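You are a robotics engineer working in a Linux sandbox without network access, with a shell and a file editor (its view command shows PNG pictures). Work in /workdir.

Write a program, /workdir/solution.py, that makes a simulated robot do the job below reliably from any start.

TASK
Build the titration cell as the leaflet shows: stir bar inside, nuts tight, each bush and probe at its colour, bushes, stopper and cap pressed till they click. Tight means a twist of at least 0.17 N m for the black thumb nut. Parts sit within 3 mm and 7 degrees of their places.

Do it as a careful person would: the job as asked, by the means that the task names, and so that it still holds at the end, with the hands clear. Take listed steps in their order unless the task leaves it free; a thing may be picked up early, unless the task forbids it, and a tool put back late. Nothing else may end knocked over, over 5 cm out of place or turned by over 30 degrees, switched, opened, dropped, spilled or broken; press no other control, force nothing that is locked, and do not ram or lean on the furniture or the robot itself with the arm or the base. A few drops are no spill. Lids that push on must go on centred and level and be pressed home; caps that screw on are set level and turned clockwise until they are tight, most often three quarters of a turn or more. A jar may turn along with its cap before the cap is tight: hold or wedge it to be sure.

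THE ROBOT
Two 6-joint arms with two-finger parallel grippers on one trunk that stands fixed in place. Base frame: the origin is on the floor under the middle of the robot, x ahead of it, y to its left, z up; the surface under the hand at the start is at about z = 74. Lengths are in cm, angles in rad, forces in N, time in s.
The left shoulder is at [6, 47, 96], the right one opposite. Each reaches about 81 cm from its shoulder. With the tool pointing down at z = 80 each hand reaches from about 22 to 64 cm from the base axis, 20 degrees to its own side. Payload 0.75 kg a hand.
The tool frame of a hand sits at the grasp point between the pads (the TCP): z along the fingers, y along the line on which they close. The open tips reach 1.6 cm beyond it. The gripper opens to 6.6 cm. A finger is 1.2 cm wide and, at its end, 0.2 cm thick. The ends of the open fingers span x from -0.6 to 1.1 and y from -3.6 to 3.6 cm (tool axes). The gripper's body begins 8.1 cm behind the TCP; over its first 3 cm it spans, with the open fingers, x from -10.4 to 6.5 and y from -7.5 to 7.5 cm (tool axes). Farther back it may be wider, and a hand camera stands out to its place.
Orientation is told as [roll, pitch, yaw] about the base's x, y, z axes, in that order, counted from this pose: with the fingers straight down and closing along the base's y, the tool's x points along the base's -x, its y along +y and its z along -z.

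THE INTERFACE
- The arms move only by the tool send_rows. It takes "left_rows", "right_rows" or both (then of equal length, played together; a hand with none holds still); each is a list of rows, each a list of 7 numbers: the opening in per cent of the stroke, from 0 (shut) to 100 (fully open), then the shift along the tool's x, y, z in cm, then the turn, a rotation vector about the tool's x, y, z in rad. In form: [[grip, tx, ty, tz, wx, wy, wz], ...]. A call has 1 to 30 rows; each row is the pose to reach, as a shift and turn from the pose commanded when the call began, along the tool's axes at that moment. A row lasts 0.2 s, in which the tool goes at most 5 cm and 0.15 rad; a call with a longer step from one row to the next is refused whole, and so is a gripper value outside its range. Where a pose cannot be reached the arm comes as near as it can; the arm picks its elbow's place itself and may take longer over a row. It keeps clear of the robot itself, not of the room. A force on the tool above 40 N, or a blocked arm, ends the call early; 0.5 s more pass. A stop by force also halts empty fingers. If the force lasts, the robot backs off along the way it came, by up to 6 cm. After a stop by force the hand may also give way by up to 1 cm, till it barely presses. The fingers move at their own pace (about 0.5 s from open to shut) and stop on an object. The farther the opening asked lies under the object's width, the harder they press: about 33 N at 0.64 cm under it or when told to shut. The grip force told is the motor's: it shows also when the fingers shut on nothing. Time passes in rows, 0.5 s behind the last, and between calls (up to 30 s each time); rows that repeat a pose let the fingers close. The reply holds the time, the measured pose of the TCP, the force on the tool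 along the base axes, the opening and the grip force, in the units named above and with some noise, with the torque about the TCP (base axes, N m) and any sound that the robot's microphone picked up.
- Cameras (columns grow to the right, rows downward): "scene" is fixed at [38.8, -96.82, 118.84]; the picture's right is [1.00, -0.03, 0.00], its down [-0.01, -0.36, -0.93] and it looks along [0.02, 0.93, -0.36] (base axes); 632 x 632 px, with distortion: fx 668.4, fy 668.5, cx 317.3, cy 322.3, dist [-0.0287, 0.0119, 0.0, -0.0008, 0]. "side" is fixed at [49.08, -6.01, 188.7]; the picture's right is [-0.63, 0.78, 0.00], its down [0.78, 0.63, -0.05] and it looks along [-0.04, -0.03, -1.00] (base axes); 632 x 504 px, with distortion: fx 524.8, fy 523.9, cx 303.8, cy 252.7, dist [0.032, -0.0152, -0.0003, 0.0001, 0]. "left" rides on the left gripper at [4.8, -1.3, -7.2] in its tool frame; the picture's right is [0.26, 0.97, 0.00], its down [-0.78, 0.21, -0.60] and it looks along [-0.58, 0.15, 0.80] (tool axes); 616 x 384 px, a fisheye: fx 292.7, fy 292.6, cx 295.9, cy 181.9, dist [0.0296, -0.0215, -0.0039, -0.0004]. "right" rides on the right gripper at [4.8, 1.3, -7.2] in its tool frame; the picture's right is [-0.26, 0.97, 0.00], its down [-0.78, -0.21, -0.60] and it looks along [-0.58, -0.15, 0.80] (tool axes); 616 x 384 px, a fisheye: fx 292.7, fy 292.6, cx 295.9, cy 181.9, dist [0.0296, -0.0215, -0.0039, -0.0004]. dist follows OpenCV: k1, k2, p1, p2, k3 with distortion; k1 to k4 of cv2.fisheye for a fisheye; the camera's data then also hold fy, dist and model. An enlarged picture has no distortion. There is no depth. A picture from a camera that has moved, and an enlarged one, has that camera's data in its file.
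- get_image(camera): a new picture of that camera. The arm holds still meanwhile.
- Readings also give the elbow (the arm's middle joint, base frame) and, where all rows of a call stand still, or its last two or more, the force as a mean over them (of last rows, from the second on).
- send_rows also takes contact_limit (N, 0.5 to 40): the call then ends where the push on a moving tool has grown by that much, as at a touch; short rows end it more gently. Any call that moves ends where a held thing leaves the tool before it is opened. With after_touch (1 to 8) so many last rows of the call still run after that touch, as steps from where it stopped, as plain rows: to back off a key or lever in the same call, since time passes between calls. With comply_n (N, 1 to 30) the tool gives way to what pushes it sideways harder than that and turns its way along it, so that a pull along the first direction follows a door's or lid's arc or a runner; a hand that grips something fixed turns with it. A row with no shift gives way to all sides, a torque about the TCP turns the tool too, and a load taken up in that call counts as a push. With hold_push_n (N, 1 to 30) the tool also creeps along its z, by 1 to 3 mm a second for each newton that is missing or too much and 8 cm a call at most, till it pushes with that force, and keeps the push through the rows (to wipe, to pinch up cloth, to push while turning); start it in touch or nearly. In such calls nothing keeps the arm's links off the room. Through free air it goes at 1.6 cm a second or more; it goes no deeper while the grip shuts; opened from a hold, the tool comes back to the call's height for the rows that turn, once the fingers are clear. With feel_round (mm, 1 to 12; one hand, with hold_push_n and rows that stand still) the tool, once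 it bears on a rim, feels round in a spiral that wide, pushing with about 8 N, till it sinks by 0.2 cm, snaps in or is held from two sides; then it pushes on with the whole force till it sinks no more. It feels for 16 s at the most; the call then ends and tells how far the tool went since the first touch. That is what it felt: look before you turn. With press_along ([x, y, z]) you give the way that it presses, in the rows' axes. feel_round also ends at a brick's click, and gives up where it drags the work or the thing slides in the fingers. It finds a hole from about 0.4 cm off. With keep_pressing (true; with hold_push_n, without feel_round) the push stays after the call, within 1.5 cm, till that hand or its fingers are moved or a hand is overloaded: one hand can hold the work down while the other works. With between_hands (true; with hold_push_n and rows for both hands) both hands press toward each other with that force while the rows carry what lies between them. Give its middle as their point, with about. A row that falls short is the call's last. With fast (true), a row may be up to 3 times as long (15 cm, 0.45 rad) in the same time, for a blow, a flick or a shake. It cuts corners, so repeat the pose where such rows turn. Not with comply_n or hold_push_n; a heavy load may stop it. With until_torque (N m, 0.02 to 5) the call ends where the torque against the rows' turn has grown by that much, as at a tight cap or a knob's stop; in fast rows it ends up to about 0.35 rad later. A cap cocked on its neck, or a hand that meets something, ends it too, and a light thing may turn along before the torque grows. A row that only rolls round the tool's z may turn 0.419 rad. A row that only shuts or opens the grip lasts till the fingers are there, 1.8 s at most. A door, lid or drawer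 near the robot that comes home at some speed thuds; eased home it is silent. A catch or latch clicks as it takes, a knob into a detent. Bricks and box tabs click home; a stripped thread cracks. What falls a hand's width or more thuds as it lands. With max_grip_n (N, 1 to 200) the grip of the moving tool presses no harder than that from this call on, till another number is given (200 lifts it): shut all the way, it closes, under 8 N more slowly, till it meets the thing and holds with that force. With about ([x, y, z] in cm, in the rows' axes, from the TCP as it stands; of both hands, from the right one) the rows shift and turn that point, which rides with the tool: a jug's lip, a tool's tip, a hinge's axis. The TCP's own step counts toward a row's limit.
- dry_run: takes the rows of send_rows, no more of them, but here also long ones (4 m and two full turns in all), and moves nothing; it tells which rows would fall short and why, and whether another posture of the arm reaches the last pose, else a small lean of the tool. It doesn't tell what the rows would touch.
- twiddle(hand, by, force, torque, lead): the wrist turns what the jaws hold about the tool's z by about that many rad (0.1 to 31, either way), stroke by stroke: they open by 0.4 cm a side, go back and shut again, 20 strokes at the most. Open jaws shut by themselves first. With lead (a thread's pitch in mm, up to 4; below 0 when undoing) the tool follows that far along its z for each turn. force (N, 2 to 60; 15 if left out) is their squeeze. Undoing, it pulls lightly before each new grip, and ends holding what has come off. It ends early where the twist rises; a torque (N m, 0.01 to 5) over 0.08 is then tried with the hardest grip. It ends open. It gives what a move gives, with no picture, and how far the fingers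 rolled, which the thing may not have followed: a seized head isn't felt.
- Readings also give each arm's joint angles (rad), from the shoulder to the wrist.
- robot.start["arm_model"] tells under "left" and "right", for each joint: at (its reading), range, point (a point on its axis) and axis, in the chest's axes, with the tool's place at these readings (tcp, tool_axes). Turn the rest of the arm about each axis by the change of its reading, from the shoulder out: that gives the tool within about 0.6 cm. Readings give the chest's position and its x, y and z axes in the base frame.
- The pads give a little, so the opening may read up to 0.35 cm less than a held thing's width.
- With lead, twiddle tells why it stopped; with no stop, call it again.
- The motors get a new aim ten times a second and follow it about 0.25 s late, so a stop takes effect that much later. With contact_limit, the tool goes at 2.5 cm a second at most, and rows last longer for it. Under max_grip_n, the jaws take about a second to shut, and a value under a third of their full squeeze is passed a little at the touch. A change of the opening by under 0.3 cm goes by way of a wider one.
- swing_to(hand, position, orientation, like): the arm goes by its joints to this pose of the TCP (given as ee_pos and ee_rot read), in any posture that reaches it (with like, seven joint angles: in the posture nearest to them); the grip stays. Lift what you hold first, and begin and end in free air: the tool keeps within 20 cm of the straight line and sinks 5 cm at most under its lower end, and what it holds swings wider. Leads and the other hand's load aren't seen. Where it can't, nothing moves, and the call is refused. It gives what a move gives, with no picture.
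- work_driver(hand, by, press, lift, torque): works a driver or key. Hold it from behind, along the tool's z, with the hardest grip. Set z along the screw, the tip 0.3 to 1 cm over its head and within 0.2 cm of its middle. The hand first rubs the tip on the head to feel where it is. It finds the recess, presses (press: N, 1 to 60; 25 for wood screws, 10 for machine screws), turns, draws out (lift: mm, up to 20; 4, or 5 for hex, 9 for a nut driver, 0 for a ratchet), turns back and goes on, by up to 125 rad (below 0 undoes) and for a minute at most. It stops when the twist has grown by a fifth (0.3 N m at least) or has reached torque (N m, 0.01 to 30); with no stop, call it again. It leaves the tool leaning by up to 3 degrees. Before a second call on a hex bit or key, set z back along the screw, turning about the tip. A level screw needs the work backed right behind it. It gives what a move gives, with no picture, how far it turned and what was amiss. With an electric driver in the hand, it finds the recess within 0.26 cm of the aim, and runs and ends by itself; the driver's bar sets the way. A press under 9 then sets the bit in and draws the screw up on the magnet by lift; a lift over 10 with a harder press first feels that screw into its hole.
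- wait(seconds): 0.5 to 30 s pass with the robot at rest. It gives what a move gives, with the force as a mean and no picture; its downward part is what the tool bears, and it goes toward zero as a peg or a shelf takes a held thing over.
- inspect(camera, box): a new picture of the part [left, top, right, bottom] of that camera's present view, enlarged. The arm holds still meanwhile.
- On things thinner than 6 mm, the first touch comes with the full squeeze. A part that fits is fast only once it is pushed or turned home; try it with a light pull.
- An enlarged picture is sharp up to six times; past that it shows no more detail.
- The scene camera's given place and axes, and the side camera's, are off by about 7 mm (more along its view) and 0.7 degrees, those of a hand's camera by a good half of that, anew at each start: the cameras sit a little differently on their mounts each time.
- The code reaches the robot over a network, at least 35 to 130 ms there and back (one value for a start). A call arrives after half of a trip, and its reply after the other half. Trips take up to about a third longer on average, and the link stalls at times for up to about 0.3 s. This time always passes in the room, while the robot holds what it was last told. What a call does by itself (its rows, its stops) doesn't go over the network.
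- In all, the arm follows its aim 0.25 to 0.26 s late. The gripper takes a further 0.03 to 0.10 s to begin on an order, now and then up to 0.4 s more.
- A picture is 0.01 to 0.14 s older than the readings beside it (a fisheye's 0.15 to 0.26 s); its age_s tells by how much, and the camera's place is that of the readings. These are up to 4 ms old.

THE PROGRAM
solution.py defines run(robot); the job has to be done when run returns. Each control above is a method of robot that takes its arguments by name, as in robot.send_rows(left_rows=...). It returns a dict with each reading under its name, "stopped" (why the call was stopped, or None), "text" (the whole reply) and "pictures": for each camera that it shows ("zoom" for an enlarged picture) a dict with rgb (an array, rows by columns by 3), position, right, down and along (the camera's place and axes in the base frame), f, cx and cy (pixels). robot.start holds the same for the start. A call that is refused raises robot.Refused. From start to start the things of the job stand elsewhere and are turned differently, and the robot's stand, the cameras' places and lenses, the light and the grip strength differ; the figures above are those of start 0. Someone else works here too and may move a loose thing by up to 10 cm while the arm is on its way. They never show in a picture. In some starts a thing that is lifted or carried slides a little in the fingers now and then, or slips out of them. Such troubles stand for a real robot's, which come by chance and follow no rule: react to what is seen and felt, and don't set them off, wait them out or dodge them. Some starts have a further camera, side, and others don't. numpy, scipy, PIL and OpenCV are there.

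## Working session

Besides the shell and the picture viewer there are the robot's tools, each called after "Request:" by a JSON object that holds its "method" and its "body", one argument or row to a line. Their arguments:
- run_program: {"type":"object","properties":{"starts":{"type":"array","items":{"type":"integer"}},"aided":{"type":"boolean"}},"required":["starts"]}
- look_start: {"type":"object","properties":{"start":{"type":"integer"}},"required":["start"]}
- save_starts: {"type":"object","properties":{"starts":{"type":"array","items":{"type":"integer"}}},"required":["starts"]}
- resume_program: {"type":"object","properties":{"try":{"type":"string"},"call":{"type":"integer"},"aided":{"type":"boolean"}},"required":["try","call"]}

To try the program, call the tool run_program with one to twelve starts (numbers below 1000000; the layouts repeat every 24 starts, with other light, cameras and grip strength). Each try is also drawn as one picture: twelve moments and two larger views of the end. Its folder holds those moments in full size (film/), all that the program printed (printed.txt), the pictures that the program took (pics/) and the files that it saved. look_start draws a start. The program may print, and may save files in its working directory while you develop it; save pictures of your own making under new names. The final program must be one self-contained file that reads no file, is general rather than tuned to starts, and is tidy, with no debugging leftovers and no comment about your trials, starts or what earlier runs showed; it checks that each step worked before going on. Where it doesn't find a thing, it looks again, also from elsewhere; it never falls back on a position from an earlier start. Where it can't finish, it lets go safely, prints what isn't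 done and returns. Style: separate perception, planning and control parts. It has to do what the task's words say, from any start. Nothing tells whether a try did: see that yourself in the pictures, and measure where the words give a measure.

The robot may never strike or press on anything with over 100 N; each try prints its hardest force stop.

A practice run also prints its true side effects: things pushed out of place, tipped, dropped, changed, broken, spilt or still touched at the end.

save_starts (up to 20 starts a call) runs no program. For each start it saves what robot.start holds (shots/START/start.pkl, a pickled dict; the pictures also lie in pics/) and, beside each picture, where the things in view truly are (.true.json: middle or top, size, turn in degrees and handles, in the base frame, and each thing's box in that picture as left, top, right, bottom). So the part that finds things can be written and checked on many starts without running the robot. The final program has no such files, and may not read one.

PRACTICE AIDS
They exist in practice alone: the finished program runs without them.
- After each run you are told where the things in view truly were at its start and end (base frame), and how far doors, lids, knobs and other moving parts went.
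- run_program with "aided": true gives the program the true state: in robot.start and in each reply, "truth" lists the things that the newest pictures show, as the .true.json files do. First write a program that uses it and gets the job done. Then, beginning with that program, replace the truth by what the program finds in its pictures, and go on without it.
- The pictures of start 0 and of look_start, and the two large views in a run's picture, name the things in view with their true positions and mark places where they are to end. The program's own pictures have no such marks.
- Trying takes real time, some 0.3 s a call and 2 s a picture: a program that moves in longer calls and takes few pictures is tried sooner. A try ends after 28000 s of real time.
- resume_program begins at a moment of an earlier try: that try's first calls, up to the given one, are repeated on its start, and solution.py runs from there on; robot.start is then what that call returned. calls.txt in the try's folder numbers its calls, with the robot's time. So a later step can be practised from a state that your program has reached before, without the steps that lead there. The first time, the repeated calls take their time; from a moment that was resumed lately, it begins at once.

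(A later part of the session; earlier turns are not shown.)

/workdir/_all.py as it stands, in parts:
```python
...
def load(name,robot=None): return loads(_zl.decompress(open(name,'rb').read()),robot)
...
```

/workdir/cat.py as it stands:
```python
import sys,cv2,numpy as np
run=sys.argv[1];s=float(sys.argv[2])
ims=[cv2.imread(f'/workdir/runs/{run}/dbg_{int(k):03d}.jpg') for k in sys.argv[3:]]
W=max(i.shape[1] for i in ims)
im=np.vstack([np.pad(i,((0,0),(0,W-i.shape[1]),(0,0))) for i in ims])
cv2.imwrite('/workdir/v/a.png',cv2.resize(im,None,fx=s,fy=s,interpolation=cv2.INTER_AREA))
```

Request:
{"method": "run_program", "body": {
  "starts": [24,27]
}}

```text
start 24: the program ran to its end; ended at 785 s after 631 calls; force stops 0; side effects: none; picture: runs/021_start24/film.png
truly, at the start (base frame, cm): long stir bar middle [27.4, 15.9, 74.5], turned 41.0 degrees; cell lid middle [54.6, 26.5, 75.5], turned -7.0 degrees; blue electrode middle [53.4, -27.3, 79.8], turned -107.0 degrees; yellow temperature probe middle [49.4, -23.4, 79.4], turned -107.0 degrees; red dosing tip middle [47.9, -28.2, 79.6], turned -107.0 degrees; green gas frit middle [54.9, -22.5, 79.4], turned -107.0 degrees; orange drying tube middle [51.9, -32.1, 81.3], turned -107.0 degrees; black thumb nut middle [34.1, 28.2, 74.7], turned -102.0 degrees; black thumb nut middle [31.6, 21.1, 74.7], turned 143.0 degrees; blue port bush middle [36.2, 17.4, 75.1], turned -122.0 degrees; yellow port bush middle [49.1, 15.7, 75.1], turned -141.0 degrees; red port bush middle [46.8, -13.2, 75.1], turned 161.0 degrees; green port bush middle [59.0, -39.7, 75.1], turned -51.0 degrees; orange port bush middle [33.2, 4.5, 75.1], turned -75.0 degrees; orange drying tube cap middle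 [39.1, -24.1, 74.6], turned 71.0 degrees; purple stopper middle [37.3, -9.4, 75.5], turned 72.0 degrees
truly, at the end (base frame, cm): long stir bar middle [48.2, -0.5, 78.3], turned 119.0 degrees; cell lid middle [47.9, -0.1, 85.5], turned -90.0 degrees; blue electrode middle [53.4, -27.3, 79.8], turned -107.0 degrees; yellow temperature probe middle [49.4, -23.4, 79.4], turned -107.0 degrees; red dosing tip middle [47.9, -28.2, 79.6], turned -107.0 degrees; green gas frit middle [54.9, -22.5, 79.4], turned -107.0 degrees; orange drying tube middle [51.9, -32.1, 81.3], turned -107.0 degrees; black thumb nut middle [34.1, 28.2, 74.7], turned -102.0 degrees; black thumb nut middle [31.6, 21.1, 74.7], turned 143.0 degrees; blue port bush middle [51.2, -0.1, 85.1], turned -107.0 degrees; yellow port bush middle [48.9, -3.2, 85.1], turned -143.0 degrees; red port bush middle [46.8, -13.2, 75.1], turned 161.0 degrees; green port bush middle [45.3, 1.9, 85.1], turned -84.0 degrees; orange port bush middle [48.9, 3.1, 85.1], turned -97.0 degrees; orange drying tube cap middle [39.1, -24.1, 74.6], turned 71.0 degrees; purple stopper middle [37.3, -9.4, 75.5], turned 72.0 degrees
1.6  5.5] T [0.16 0.14 0.04] w 1.82
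  enter h 0.00 [-0.05 -0.01  0.08 -0.1  -0.  ] F [-5.1  5.8  4.4] T [-0.19 -0.17  0.01] w 1.8
  gauge#18 yellow bush [0.38 0.43]
  gauge#19 yellow bush [0.5  0.42]
TROUBLE the yellow bush does not show at its seat
  found yellow bush None
  found yellow bush None
  found yellow bush None
  found yellow bush None
  found yellow bush None
  found yellow bush None
TROUBLE the yellow bush is nowhere to be seen
  found yellow bush None
  found yellow bush None
  found yellow bush None
  found yellow bush None
  found yellow bush None
  found yellow bush None
TROUBLE the yellow bush is nowhere to be seen
  found yellow bush None
  found yellow bush None
  found yellow bush None
  found yellow bush None
  found yellow bush None
  found yellow bush None
TROUBLE the yellow bush is nowhere to be seen
  found yellow bush None
  found yellow bush None
  found yellow bush None
  found yellow bush None
  found yellow bush None
  found yellow bush None
TROUBLE the yellow bush is nowhere to be seen
  found yellow bush None
  found yellow bush None
  found yellow bush None
  found yellow bush None
  found yellow bush None
  found yellow bush None
TROUBLE the yellow bush is nowhere to be seen
  found yellow bush None
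  found yellow bush None
  found yellow bush None
  found yellow bush None
  found yellow bush None
  found yellow bush None
TROUBLE the yellow bush is nowhere to be seen
{'left thumb nut': 'is not in place', 'right thumb nut': 'is not in place', 'red bush': 'is not in place', 'yellow bush': 'is not in place', 'stopper': 'is not in place', 'blue probe': 'is not in place', 'yellow probe': 'is not in place', 'green probe': 'is not in place', 'red probe': 'is not in place', 'orange probe': 'is not in place', 'cap': 'is not in place'}
Traceback (most recent call last):
  File "solution.py", line 2296, in run
    try: main(job)
         ~~~~^^^^^
  File "solution.py", line 2335, in main
    try: job.assemble()
         ~~~~~~~~~~~~^^
  File "solution.py", line 1931, in assemble
    self.persist(self.fit, part)
    ~~~~~~~~~~~~^^^^^^^^^^^^^^^^
  File "solution.py", line 1945, in persist
    return action(*arguments)
  File "solution.py", line 2057, in fit
    self.pick(part)
    ~~~~~~~~~^^^^^^
  File "solution.py", line 2069, in pick
    self.find(part)
    ~~~~~~~~~^^^^^^
  File "solution.py", line 2043, in find
    raise Trouble(f"the {part.name} is nowhere to be seen")
<run_path>.Trouble: the yellow bush is nowhere to be seen

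start 27: the program ran to its end; ended at 270 s after 230 calls; force stops 0; side effects: none; picture: runs/021_start27/film.png
truly, at the start (base frame, cm): long stir bar middle [35.5, 12.1, 74.5], turned -63.0 degrees; cell lid middle [58.5, 22.4, 75.5], turned 88.0 degrees; blue electrode middle [58.5, -29.5, 79.8], turned -104.0 degrees; yellow temperature probe middle [54.2, -25.8, 79.4], turned -104.0 degrees; red dosing tip middle [53.0, -30.7, 79.6], turned -104.0 degrees; green gas frit middle [59.7, -24.6, 79.4], turned -104.0 degrees; orange drying tube middle [57.3, -34.3, 81.3], turned -104.0 degrees; black thumb nut middle [31.1, 26.9, 74.7], turned -28.0 degrees; black thumb nut middle [42.7, 14.3, 74.7], turned 5.0 degrees; blue port bush middle [27.9, 19.8, 75.1], turned 143.0 degrees; yellow port bush middle [40.8, 22.0, 75.1], turned -114.0 degrees; red port bush middle [50.2, -17.6, 75.1], turned -95.0 degrees; green port bush middle [45.0, -24.6, 75.1], turned -111.0 degrees; orange port bush middle [44.2, 8.3, 75.1], turned -143.0 degrees; orange drying tube cap middle [40.4, -39.4, 74.6], turned 82.0 degrees; purple stopper middle [35.6, -9.1, 75.5], turned -100.0 degrees
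truly, at the end (base frame, cm): long stir bar middle [50.1, -6.1, 78.3], turned -10.0 degrees; cell lid middle [47.9, -5.0, 85.5], turned -90.0 degrees; blue electrode middle [58.5, -29.5, 79.8], turned -104.0 degrees; yellow temperature probe middle [54.2, -25.8, 79.4], turned -104.0 degrees; red dosing tip middle [53.0, -30.7, 79.6], turned -104.0 degrees; green gas frit middle [59.7, -24.6, 79.4], turned -104.0 degrees; orange drying tube middle [57.3, -34.3, 81.3], turned -104.0 degrees; black thumb nut middle [31.1, 26.9, 74.7], turned -28.0 degrees; black thumb nut middle [42.7, 14.3, 74.7], turned 5.0 degrees; blue port bush middle [27.9, 19.9, 75.1], turned 145.0 degrees; yellow port bush middle [40.8, 22.0, 75.1], turned -114.0 degrees; red port bush middle [50.2, -17.6, 75.1], turned -95.0 degrees; green port bush middle [45.0, -24.6, 75.1], turned -111.0 degrees; orange port bush middle [48.9, -1.9, 85.1], turned -157.0 degrees; orange drying tube cap middle [40.4, -39.4, 74.6], turned 82.0 degrees; purple stopper middle [35.6, -9.1, 75.5], turned -100.0 degrees
 there; nothing moved
REFUSED swing_to it found no way there; nothing moved
REFUSED swing_to it found no way there; nothing moved
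TROUBLE the left arm finds no way
REFUSED swing_to it found no way there; nothing moved
REFUSED swing_to it found no way there; nothing moved
REFUSED swing_to it found no way there; nothing moved
REFUSED swing_to it found no way there; nothing moved
REFUSED swing_to it found no way there; nothing moved
TROUBLE the left arm finds no way
REFUSED swing_to it found no way there; nothing moved
REFUSED swing_to it found no way there; nothing moved
REFUSED swing_to it found no way there; nothing moved
REFUSED swing_to it found no way there; nothing moved
REFUSED swing_to it found no way there; nothing moved
TROUBLE the left arm finds no way
REFUSED swing_to it found no way there; nothing moved
REFUSED swing_to it found no way there; nothing moved
REFUSED swing_to it found no way there; nothing moved
REFUSED swing_to it found no way there; nothing moved
REFUSED swing_to it found no way there; nothing moved
TROUBLE the left arm finds no way
{'left thumb nut': 'is not in place', 'right thumb nut': 'is not in place', 'blue bush': 'is not in place', 'green bush': 'is not in place', 'red bush': 'is not in place', 'yellow bush': 'is not in place', 'stopper': 'is not in place', 'blue probe': 'is not in place', 'yellow probe': 'is not in place', 'green probe': 'is not in place', 'red probe': 'is not in place', 'orange probe': 'is not in place', 'cap': 'is not in place'}
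Traceback (most recent call last):
  File "solution.py", line 2296, in run
    try: main(job)
         ~~~~^^^^^
  File "solution.py", line 2335, in main
    try: job.assemble()
         ~~~~~~~~~~~~^^
  File "solution.py", line 1931, in assemble
    self.persist(self.fit, part)
    ~~~~~~~~~~~~^^^^^^^^^^^^^^^^
  File "solution.py", line 1945, in persist
    return action(*arguments)
  File "solution.py", line 2064, in fit
    return self.install(leg)
           ~~~~~~~~~~~~^^^^^
  File "solution.py", line 2127, in install
    self.reach(arm, (leg.goal @ arm.hold.inverse()).raised(part.kind.entry + 0.8))
    ~~~~~~~~~~^^^^^^^^^^^^^^^^^^^^^^^^^^^^^^^^^^^^^^^^^^^^^^^^^^^^^^^^^^^^^^^^^^^^
  File "solution.py", line 1994, in reach
    self.travel(arm, arm.linkage.solve(tool.p, tool.R))
    ~~~~~~~~~~~^^^^^^^^^^^^^^^^^^^^^^^^^^^^^^^^^^^^^^^^
  File "solution.py", line 1984, in travel
    raise Trouble(f"the {arm.side} arm finds no way")
<run_path>.Trouble: the left arm finds no way
```

```bash
cd /workdir; grep -v "^  enter\|found\|REFUSED" runs/021_start24/printed.txt | cut -c1-130 | head -62; echo; grep -v "^  enter\|found" runs/021_start27/printed.txt | cut -c1-130 | head -42
```

```text
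cell 0.72 [49.88  0.61 74.  ]
[59] t=68 cpu=22 survey
leg stir bar [('left', 20, np.float64(6.3))]
  spot#1 stir bar 0.72
   grip 0.83 [ 0.043  0.193  0.062 -0.01  -0.003  0.004]
[74] t=88 cpu=24 stir bar
leg lid [('left', 28, np.float64(3.9))]
  spot#2 lid 0.98
   grip 1.71 [-0.06  -0.06   0.101  0.005 -0.004 -0.002]
  gauge#3 lid [0.99 0.86]
TROUBLE the lid does not go into its seat
  gauge#4 lid [0.98 0.82]
  gauge#5 lid [0.99 0.76]
  at [ 0.02 -0.05  0.03  0.   -0.  ] True 0
[118] t=133 cpu=27 lid
leg orange bush [('left', 20, np.float64(3.7))]
  spot#6 orange bush 0.0
TROUBLE the orange bush is not where it was
leg orange bush [('right', 35, np.float64(3.6))]
  spot#7 orange bush 0.86
   grip 1.77 [ 0.198 -0.027 -0.039 -0.002  0.004  0.   ]
  gauge#8 orange bush [0.76 0.98]
  HEARD 155 snap send_rows ['push_home', 'press', 'send', '__call__']
  gauge#9 orange bush [0.87 0.99]
  at [-0.01 -0.    0.   -0.    0.  ] True 0
[160] t=177 cpu=33 orange bush
leg blue bush [('left', 42, np.float64(4.2))]
  spot#10 blue bush 0.86
   grip 1.8 [ 0.133  0.043 -0.002 -0.001  0.003  0.001]
  gauge#11 blue bush [0.84 0.98]
  HEARD 180 snap send_rows ['push_home', 'press', 'send', '__call__']
  gauge#12 blue bush [0.86 0.98]
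  at [ 0.  0. -0.  0.  0.] True 0
[185] t=203 cpu=35 blue bush
leg green bush [('right', 28, np.float64(4.3))]
  spot#13 green bush 0.87
   grip 1.84 [ 0.21   0.181  0.018 -0.009  0.004  0.001]
  gauge#14 green bush [0.73 0.96]
  HEARD 210 snap send_rows ['push_home', 'press', 'send', '__call__']
  gauge#15 green bush [0.86 0.96]
  at [-0.02  0.   -0.01  0.    0.01] True 0
[215] t=232 cpu=37 green bush
leg yellow bush [('left', 28, np.float64(3.8))]
  spot#16 yellow bush 0.9
   grip 1.82 [ 0.399  0.025 -0.016  0.001  0.011  0.006]
  gauge#17 yellow bush [0.78 0.97]
  HEARD 239 snap send_rows ['glide', 'track', 'send', '__call__']
  gauge#18 yellow bush [0.38 0.43]
  gauge#19 yellow bush [0.5  0.42]
TROUBLE the yellow bush does not show at its seat
TROUBLE the yellow bush is nowhere to be seen
TROUBLE the yellow bush is nowhere to be seen
TROUBLE the yellow bush is nowhere to be seen
TROUBLE the yellow bush is nowhere to be seen
TROUBLE the yellow bush is nowhere to be seen
TROUBLE the yellow bush is nowhere to be seen
{'left thumb nut': 'is not in place', 'right thumb nut': 'is not in place', 'red bush': 'is not in place', 'yellow bush': 'is not 
Traceback (most recent call last):
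  File "solution.py", line 2296, in run
    try: main(job)
         ~~~~^^^^^
  File "solution.py", line 2335, in main

cell 0.79 [48.87 -4.36 74.  ]
[59] t=70 cpu=23 survey
leg stir bar [('left', 10, np.float64(6.9))]
  spot#1 stir bar 1.0
   grip 0.84 [-0.016 -0.069  0.002  0.009  0.005 -0.002]
[74] t=88 cpu=26 stir bar
leg lid [('left', 28, np.float64(3.9)), ('left', 35, np.float64(4.1))]
  spot#2 lid 0.98
   grip 1.74 [ 0.003 -0.027 -0.036 -0.001 -0.006 -0.001]
leg lid [('left', 35, np.float64(4.1))]
  spot#3 lid 0.99
   grip 1.79 [ 0.046 -0.051  0.069  0.006 -0.005 -0.001]
  gauge#4 lid [0.99 0.84]
  gauge#5 lid [0.98 0.68]
  at [ 0.07  0.05  0.29  0.01 -0.01] False 0
   grip 1.77 [ 0.062  0.007  0.026  0.005 -0.005  0.007]
  gauge#6 lid [0.98 0.82]
  at [-0.13 -0.06  0.06  0.   -0.  ] True 0
[138] t=145 cpu=30 lid
leg orange bush [('left', 28, np.float64(3.7))]
  spot#7 orange bush 0.88
   grip 1.81 [-0.038  0.067 -0.036  0.002  0.003 -0.008]
  gauge#8 orange bush [0.75 1.  ]
  HEARD 160 snap send_rows ['glide', 'track', 'send', '__call__']
  gauge#9 orange bush [0.87 0.99]
  at [-0.  0. -0. -0.  0.] True 0
[166] t=172 cpu=32 orange bush
leg blue bush [('left', 42, np.float64(4.7))]
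  spot#10 blue bush 0.87
   grip 1.79 [ 0.12  -0.233  0.053  0.008  0.001 -0.001]
TROUBLE the left arm finds no way
TROUBLE the left arm finds no way
TROUBLE the left arm finds no way
TROUBLE the left arm finds no way
TROUBLE the left arm finds no way
TROUBLE the left arm finds no way
TROUBLE the left arm finds no way
{'left thumb nut': 'is not in place', 'right thumb nut': 'is not in place', 'blue bush': 'is not in place', 'green bush': 'is not 
Traceback (most recent call last):
  File "solution.py", line 2296, in run
    try: main(job)
         ~~~~^^^^^
```

```bash
cd /workdir; export OMP_NUM_THREADS=1; grep -A14 "gauge#3 " runs/021_start24/printed.txt | cut -c1-130; grep -A9 "gauge#4 " runs/021_start27/printed.txt | cut -c1-130; python3 - <<'E'
import pickle,numpy as np
np.set_printoptions(precision=2,suppress=True,linewidth=200)
L=pickle.load(open('runs/021_start27/log.pkl','rb'))
for e in L:
    if 174<=e['n']<=181 and 'r' in e: r=e['r'];print(e['n'],e['name'],r['left_ee_pos'],r['left_joint angles'],r['right_ee_pos'],r['right_joint angles'])
print([e for e in L if 'refused' in e][0])
E
python3 cat.py 021_start24 0.6 6 18 19
```

```text
  gauge#3 lid [0.99 0.86]
  enter h 2.26 [-0.13  0.23  0.47  0.45 -0.1 ] F [-10.3  10.7   2.3] T [ 0.1  -0.08  0.03] w 1.71
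  enter h 2.23 [-0.25  0.36  1.24  0.52 -0.15] F [0.8 0.  9.1] T [ 0.1  -0.25  0.11] w 1.71
  enter h 2.24 [-0.33  0.49  1.6   1.17 -0.24] F [ 0.2 -0.8 13.4] T [-0.25 -0.21  0.07] w 1.71
TROUBLE the lid does not go into its seat
  gauge#4 lid [0.98 0.82]
  enter h 1.55 [ 0.06 -0.1  -0.29 -0.19 -0.08] F [-5.5  7.4  0.3] T [ 0.08  0.14 -0.05] w 1.71
  enter h 0.93 [ 0.11 -0.03 -0.2  -0.41  0.06] F [-1.6  1.4  2.2] T [ 0.06 -0.12 -0.01] w 1.71
  enter h 0.08 [ 0.04  0.03  0.12 -0.21 -0.02] F [ 1.7 -1.9  5.2] T [ 0.45  0.01 -0.01] w 1.71
  enter h 0.06 [-0.    0.07  0.22  0.    0.06] F [ 7.2 -6.6  8.4] T [ 0.15  0.34 -0.09] w 1.71
  gauge#5 lid [0.99 0.76]
  at [ 0.02 -0.05  0.03  0.   -0.  ] True 0
[118] t=133 cpu=27 lid
leg orange bush [('left', 20, np.float64(3.7))]
  spot#6 orange bush 0.0
  gauge#4 lid [0.99 0.84]
  enter h 1.53 [ 0.18 -0.09 -0.18 -0.35 -0.02] F [-9.5 10.7  0.4] T [0.06 0.07 0.03] w 1.79
  enter h 1.08 [-0.06 -0.   -0.14 -0.16  0.07] F [-13.2  15.2  -2. ] T [-0.18 -0.12  0.05] w 1.79
  enter h 1.00 [-0.12  0.16  0.53  0.31 -0.06] F [ 1.2 -2.  13.9] T [ 0.4   0.23 -0.05] w 1.79
  enter h 0.98 [-0.13  0.18  0.53  0.46 -0.07] F [-2.7  5.6 12.4] T [-0.09  0.12  0.05] w 1.79
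  enter h 0.94 [-0.1   0.2   0.54  0.61  0.07] F [-7.4  7.7 14.5] T [-0.05 -0.24  0.01] w 1.79
  enter h 0.91 [-0.07  0.18  0.35  0.83  0.22] F [ 4.8 -6.1 18. ] T [0.21 0.18 0.  ] w 1.76
  gauge#5 lid [0.98 0.68]
  at [ 0.07  0.05  0.29  0.01 -0.01] False 0
   grip 1.77 [ 0.062  0.007  0.026  0.005 -0.005  0.007]
174 send_rows [27.64, 19.79, 81.16] [0.515, 0.323, 0.0, 2.342, -1.859, -0.75, 0.723] [32.46, -21.87, 98.42] [0.756, -0.012, 0.0, 1.843, 0.007, 1.213, -0.04]
175 send_rows [27.62, 19.99, 93.03] [0.513, -0.033, 0.0, 2.26, -2.213, -0.944, 1.251] [32.46, -21.87, 98.42] [0.756, -0.012, 0.0, 1.843, 0.007, 1.213, -0.04]
176 send_rows [27.49, 20.08, 95.64] [0.511, -0.093, 0.0, 2.224, -2.264, -1.004, 1.337] [32.46, -21.87, 98.42] [0.756, -0.012, 0.0, 1.843, 0.007, 1.213, -0.04]
177 send_rows [27.45, 20.06, 98.11] [0.511, -0.138, 0.0, 2.182, -2.3, -1.059, 1.414] [32.46, -21.87, 98.42] [0.756, -0.012, 0.0, 1.843, 0.007, 1.213, -0.04]
178 send_rows [27.41, 19.96, 101.46] [0.515, -0.185, 0.0, 2.108, -2.342, -1.14, 1.515] [32.46, -21.87, 98.42] [0.756, -0.012, 0.0, 1.843, 0.007, 1.213, -0.04]
179 send_rows [27.23, 19.97, 107.47] [0.517, -0.241, 0.0, 1.957, -2.398, -1.286, 1.672] [32.46, -21.87, 98.42] [0.756, -0.012, 0.0, 1.843, 0.007, 1.213, -0.04]
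180 wait [27.26, 19.98, 107.54] [0.517, -0.243, 0.0, 1.955, -2.398, -1.286, 1.672] [32.46, -21.87, 98.42] [0.756, -0.012, 0.0, 1.843, 0.007, 1.213, -0.04]
181 wait [27.25, 19.97, 107.62] [0.517, -0.243, 0.0, 1.953, -2.398, -1.286, 1.672] [32.46, -21.87, 98.42] [0.756, -0.012, 0.0, 1.843, 0.007, 1.213, -0.04]
{'n': 175, 'name': 'swing_to', 'refused': 'it found no way there; nothing moved'}
```

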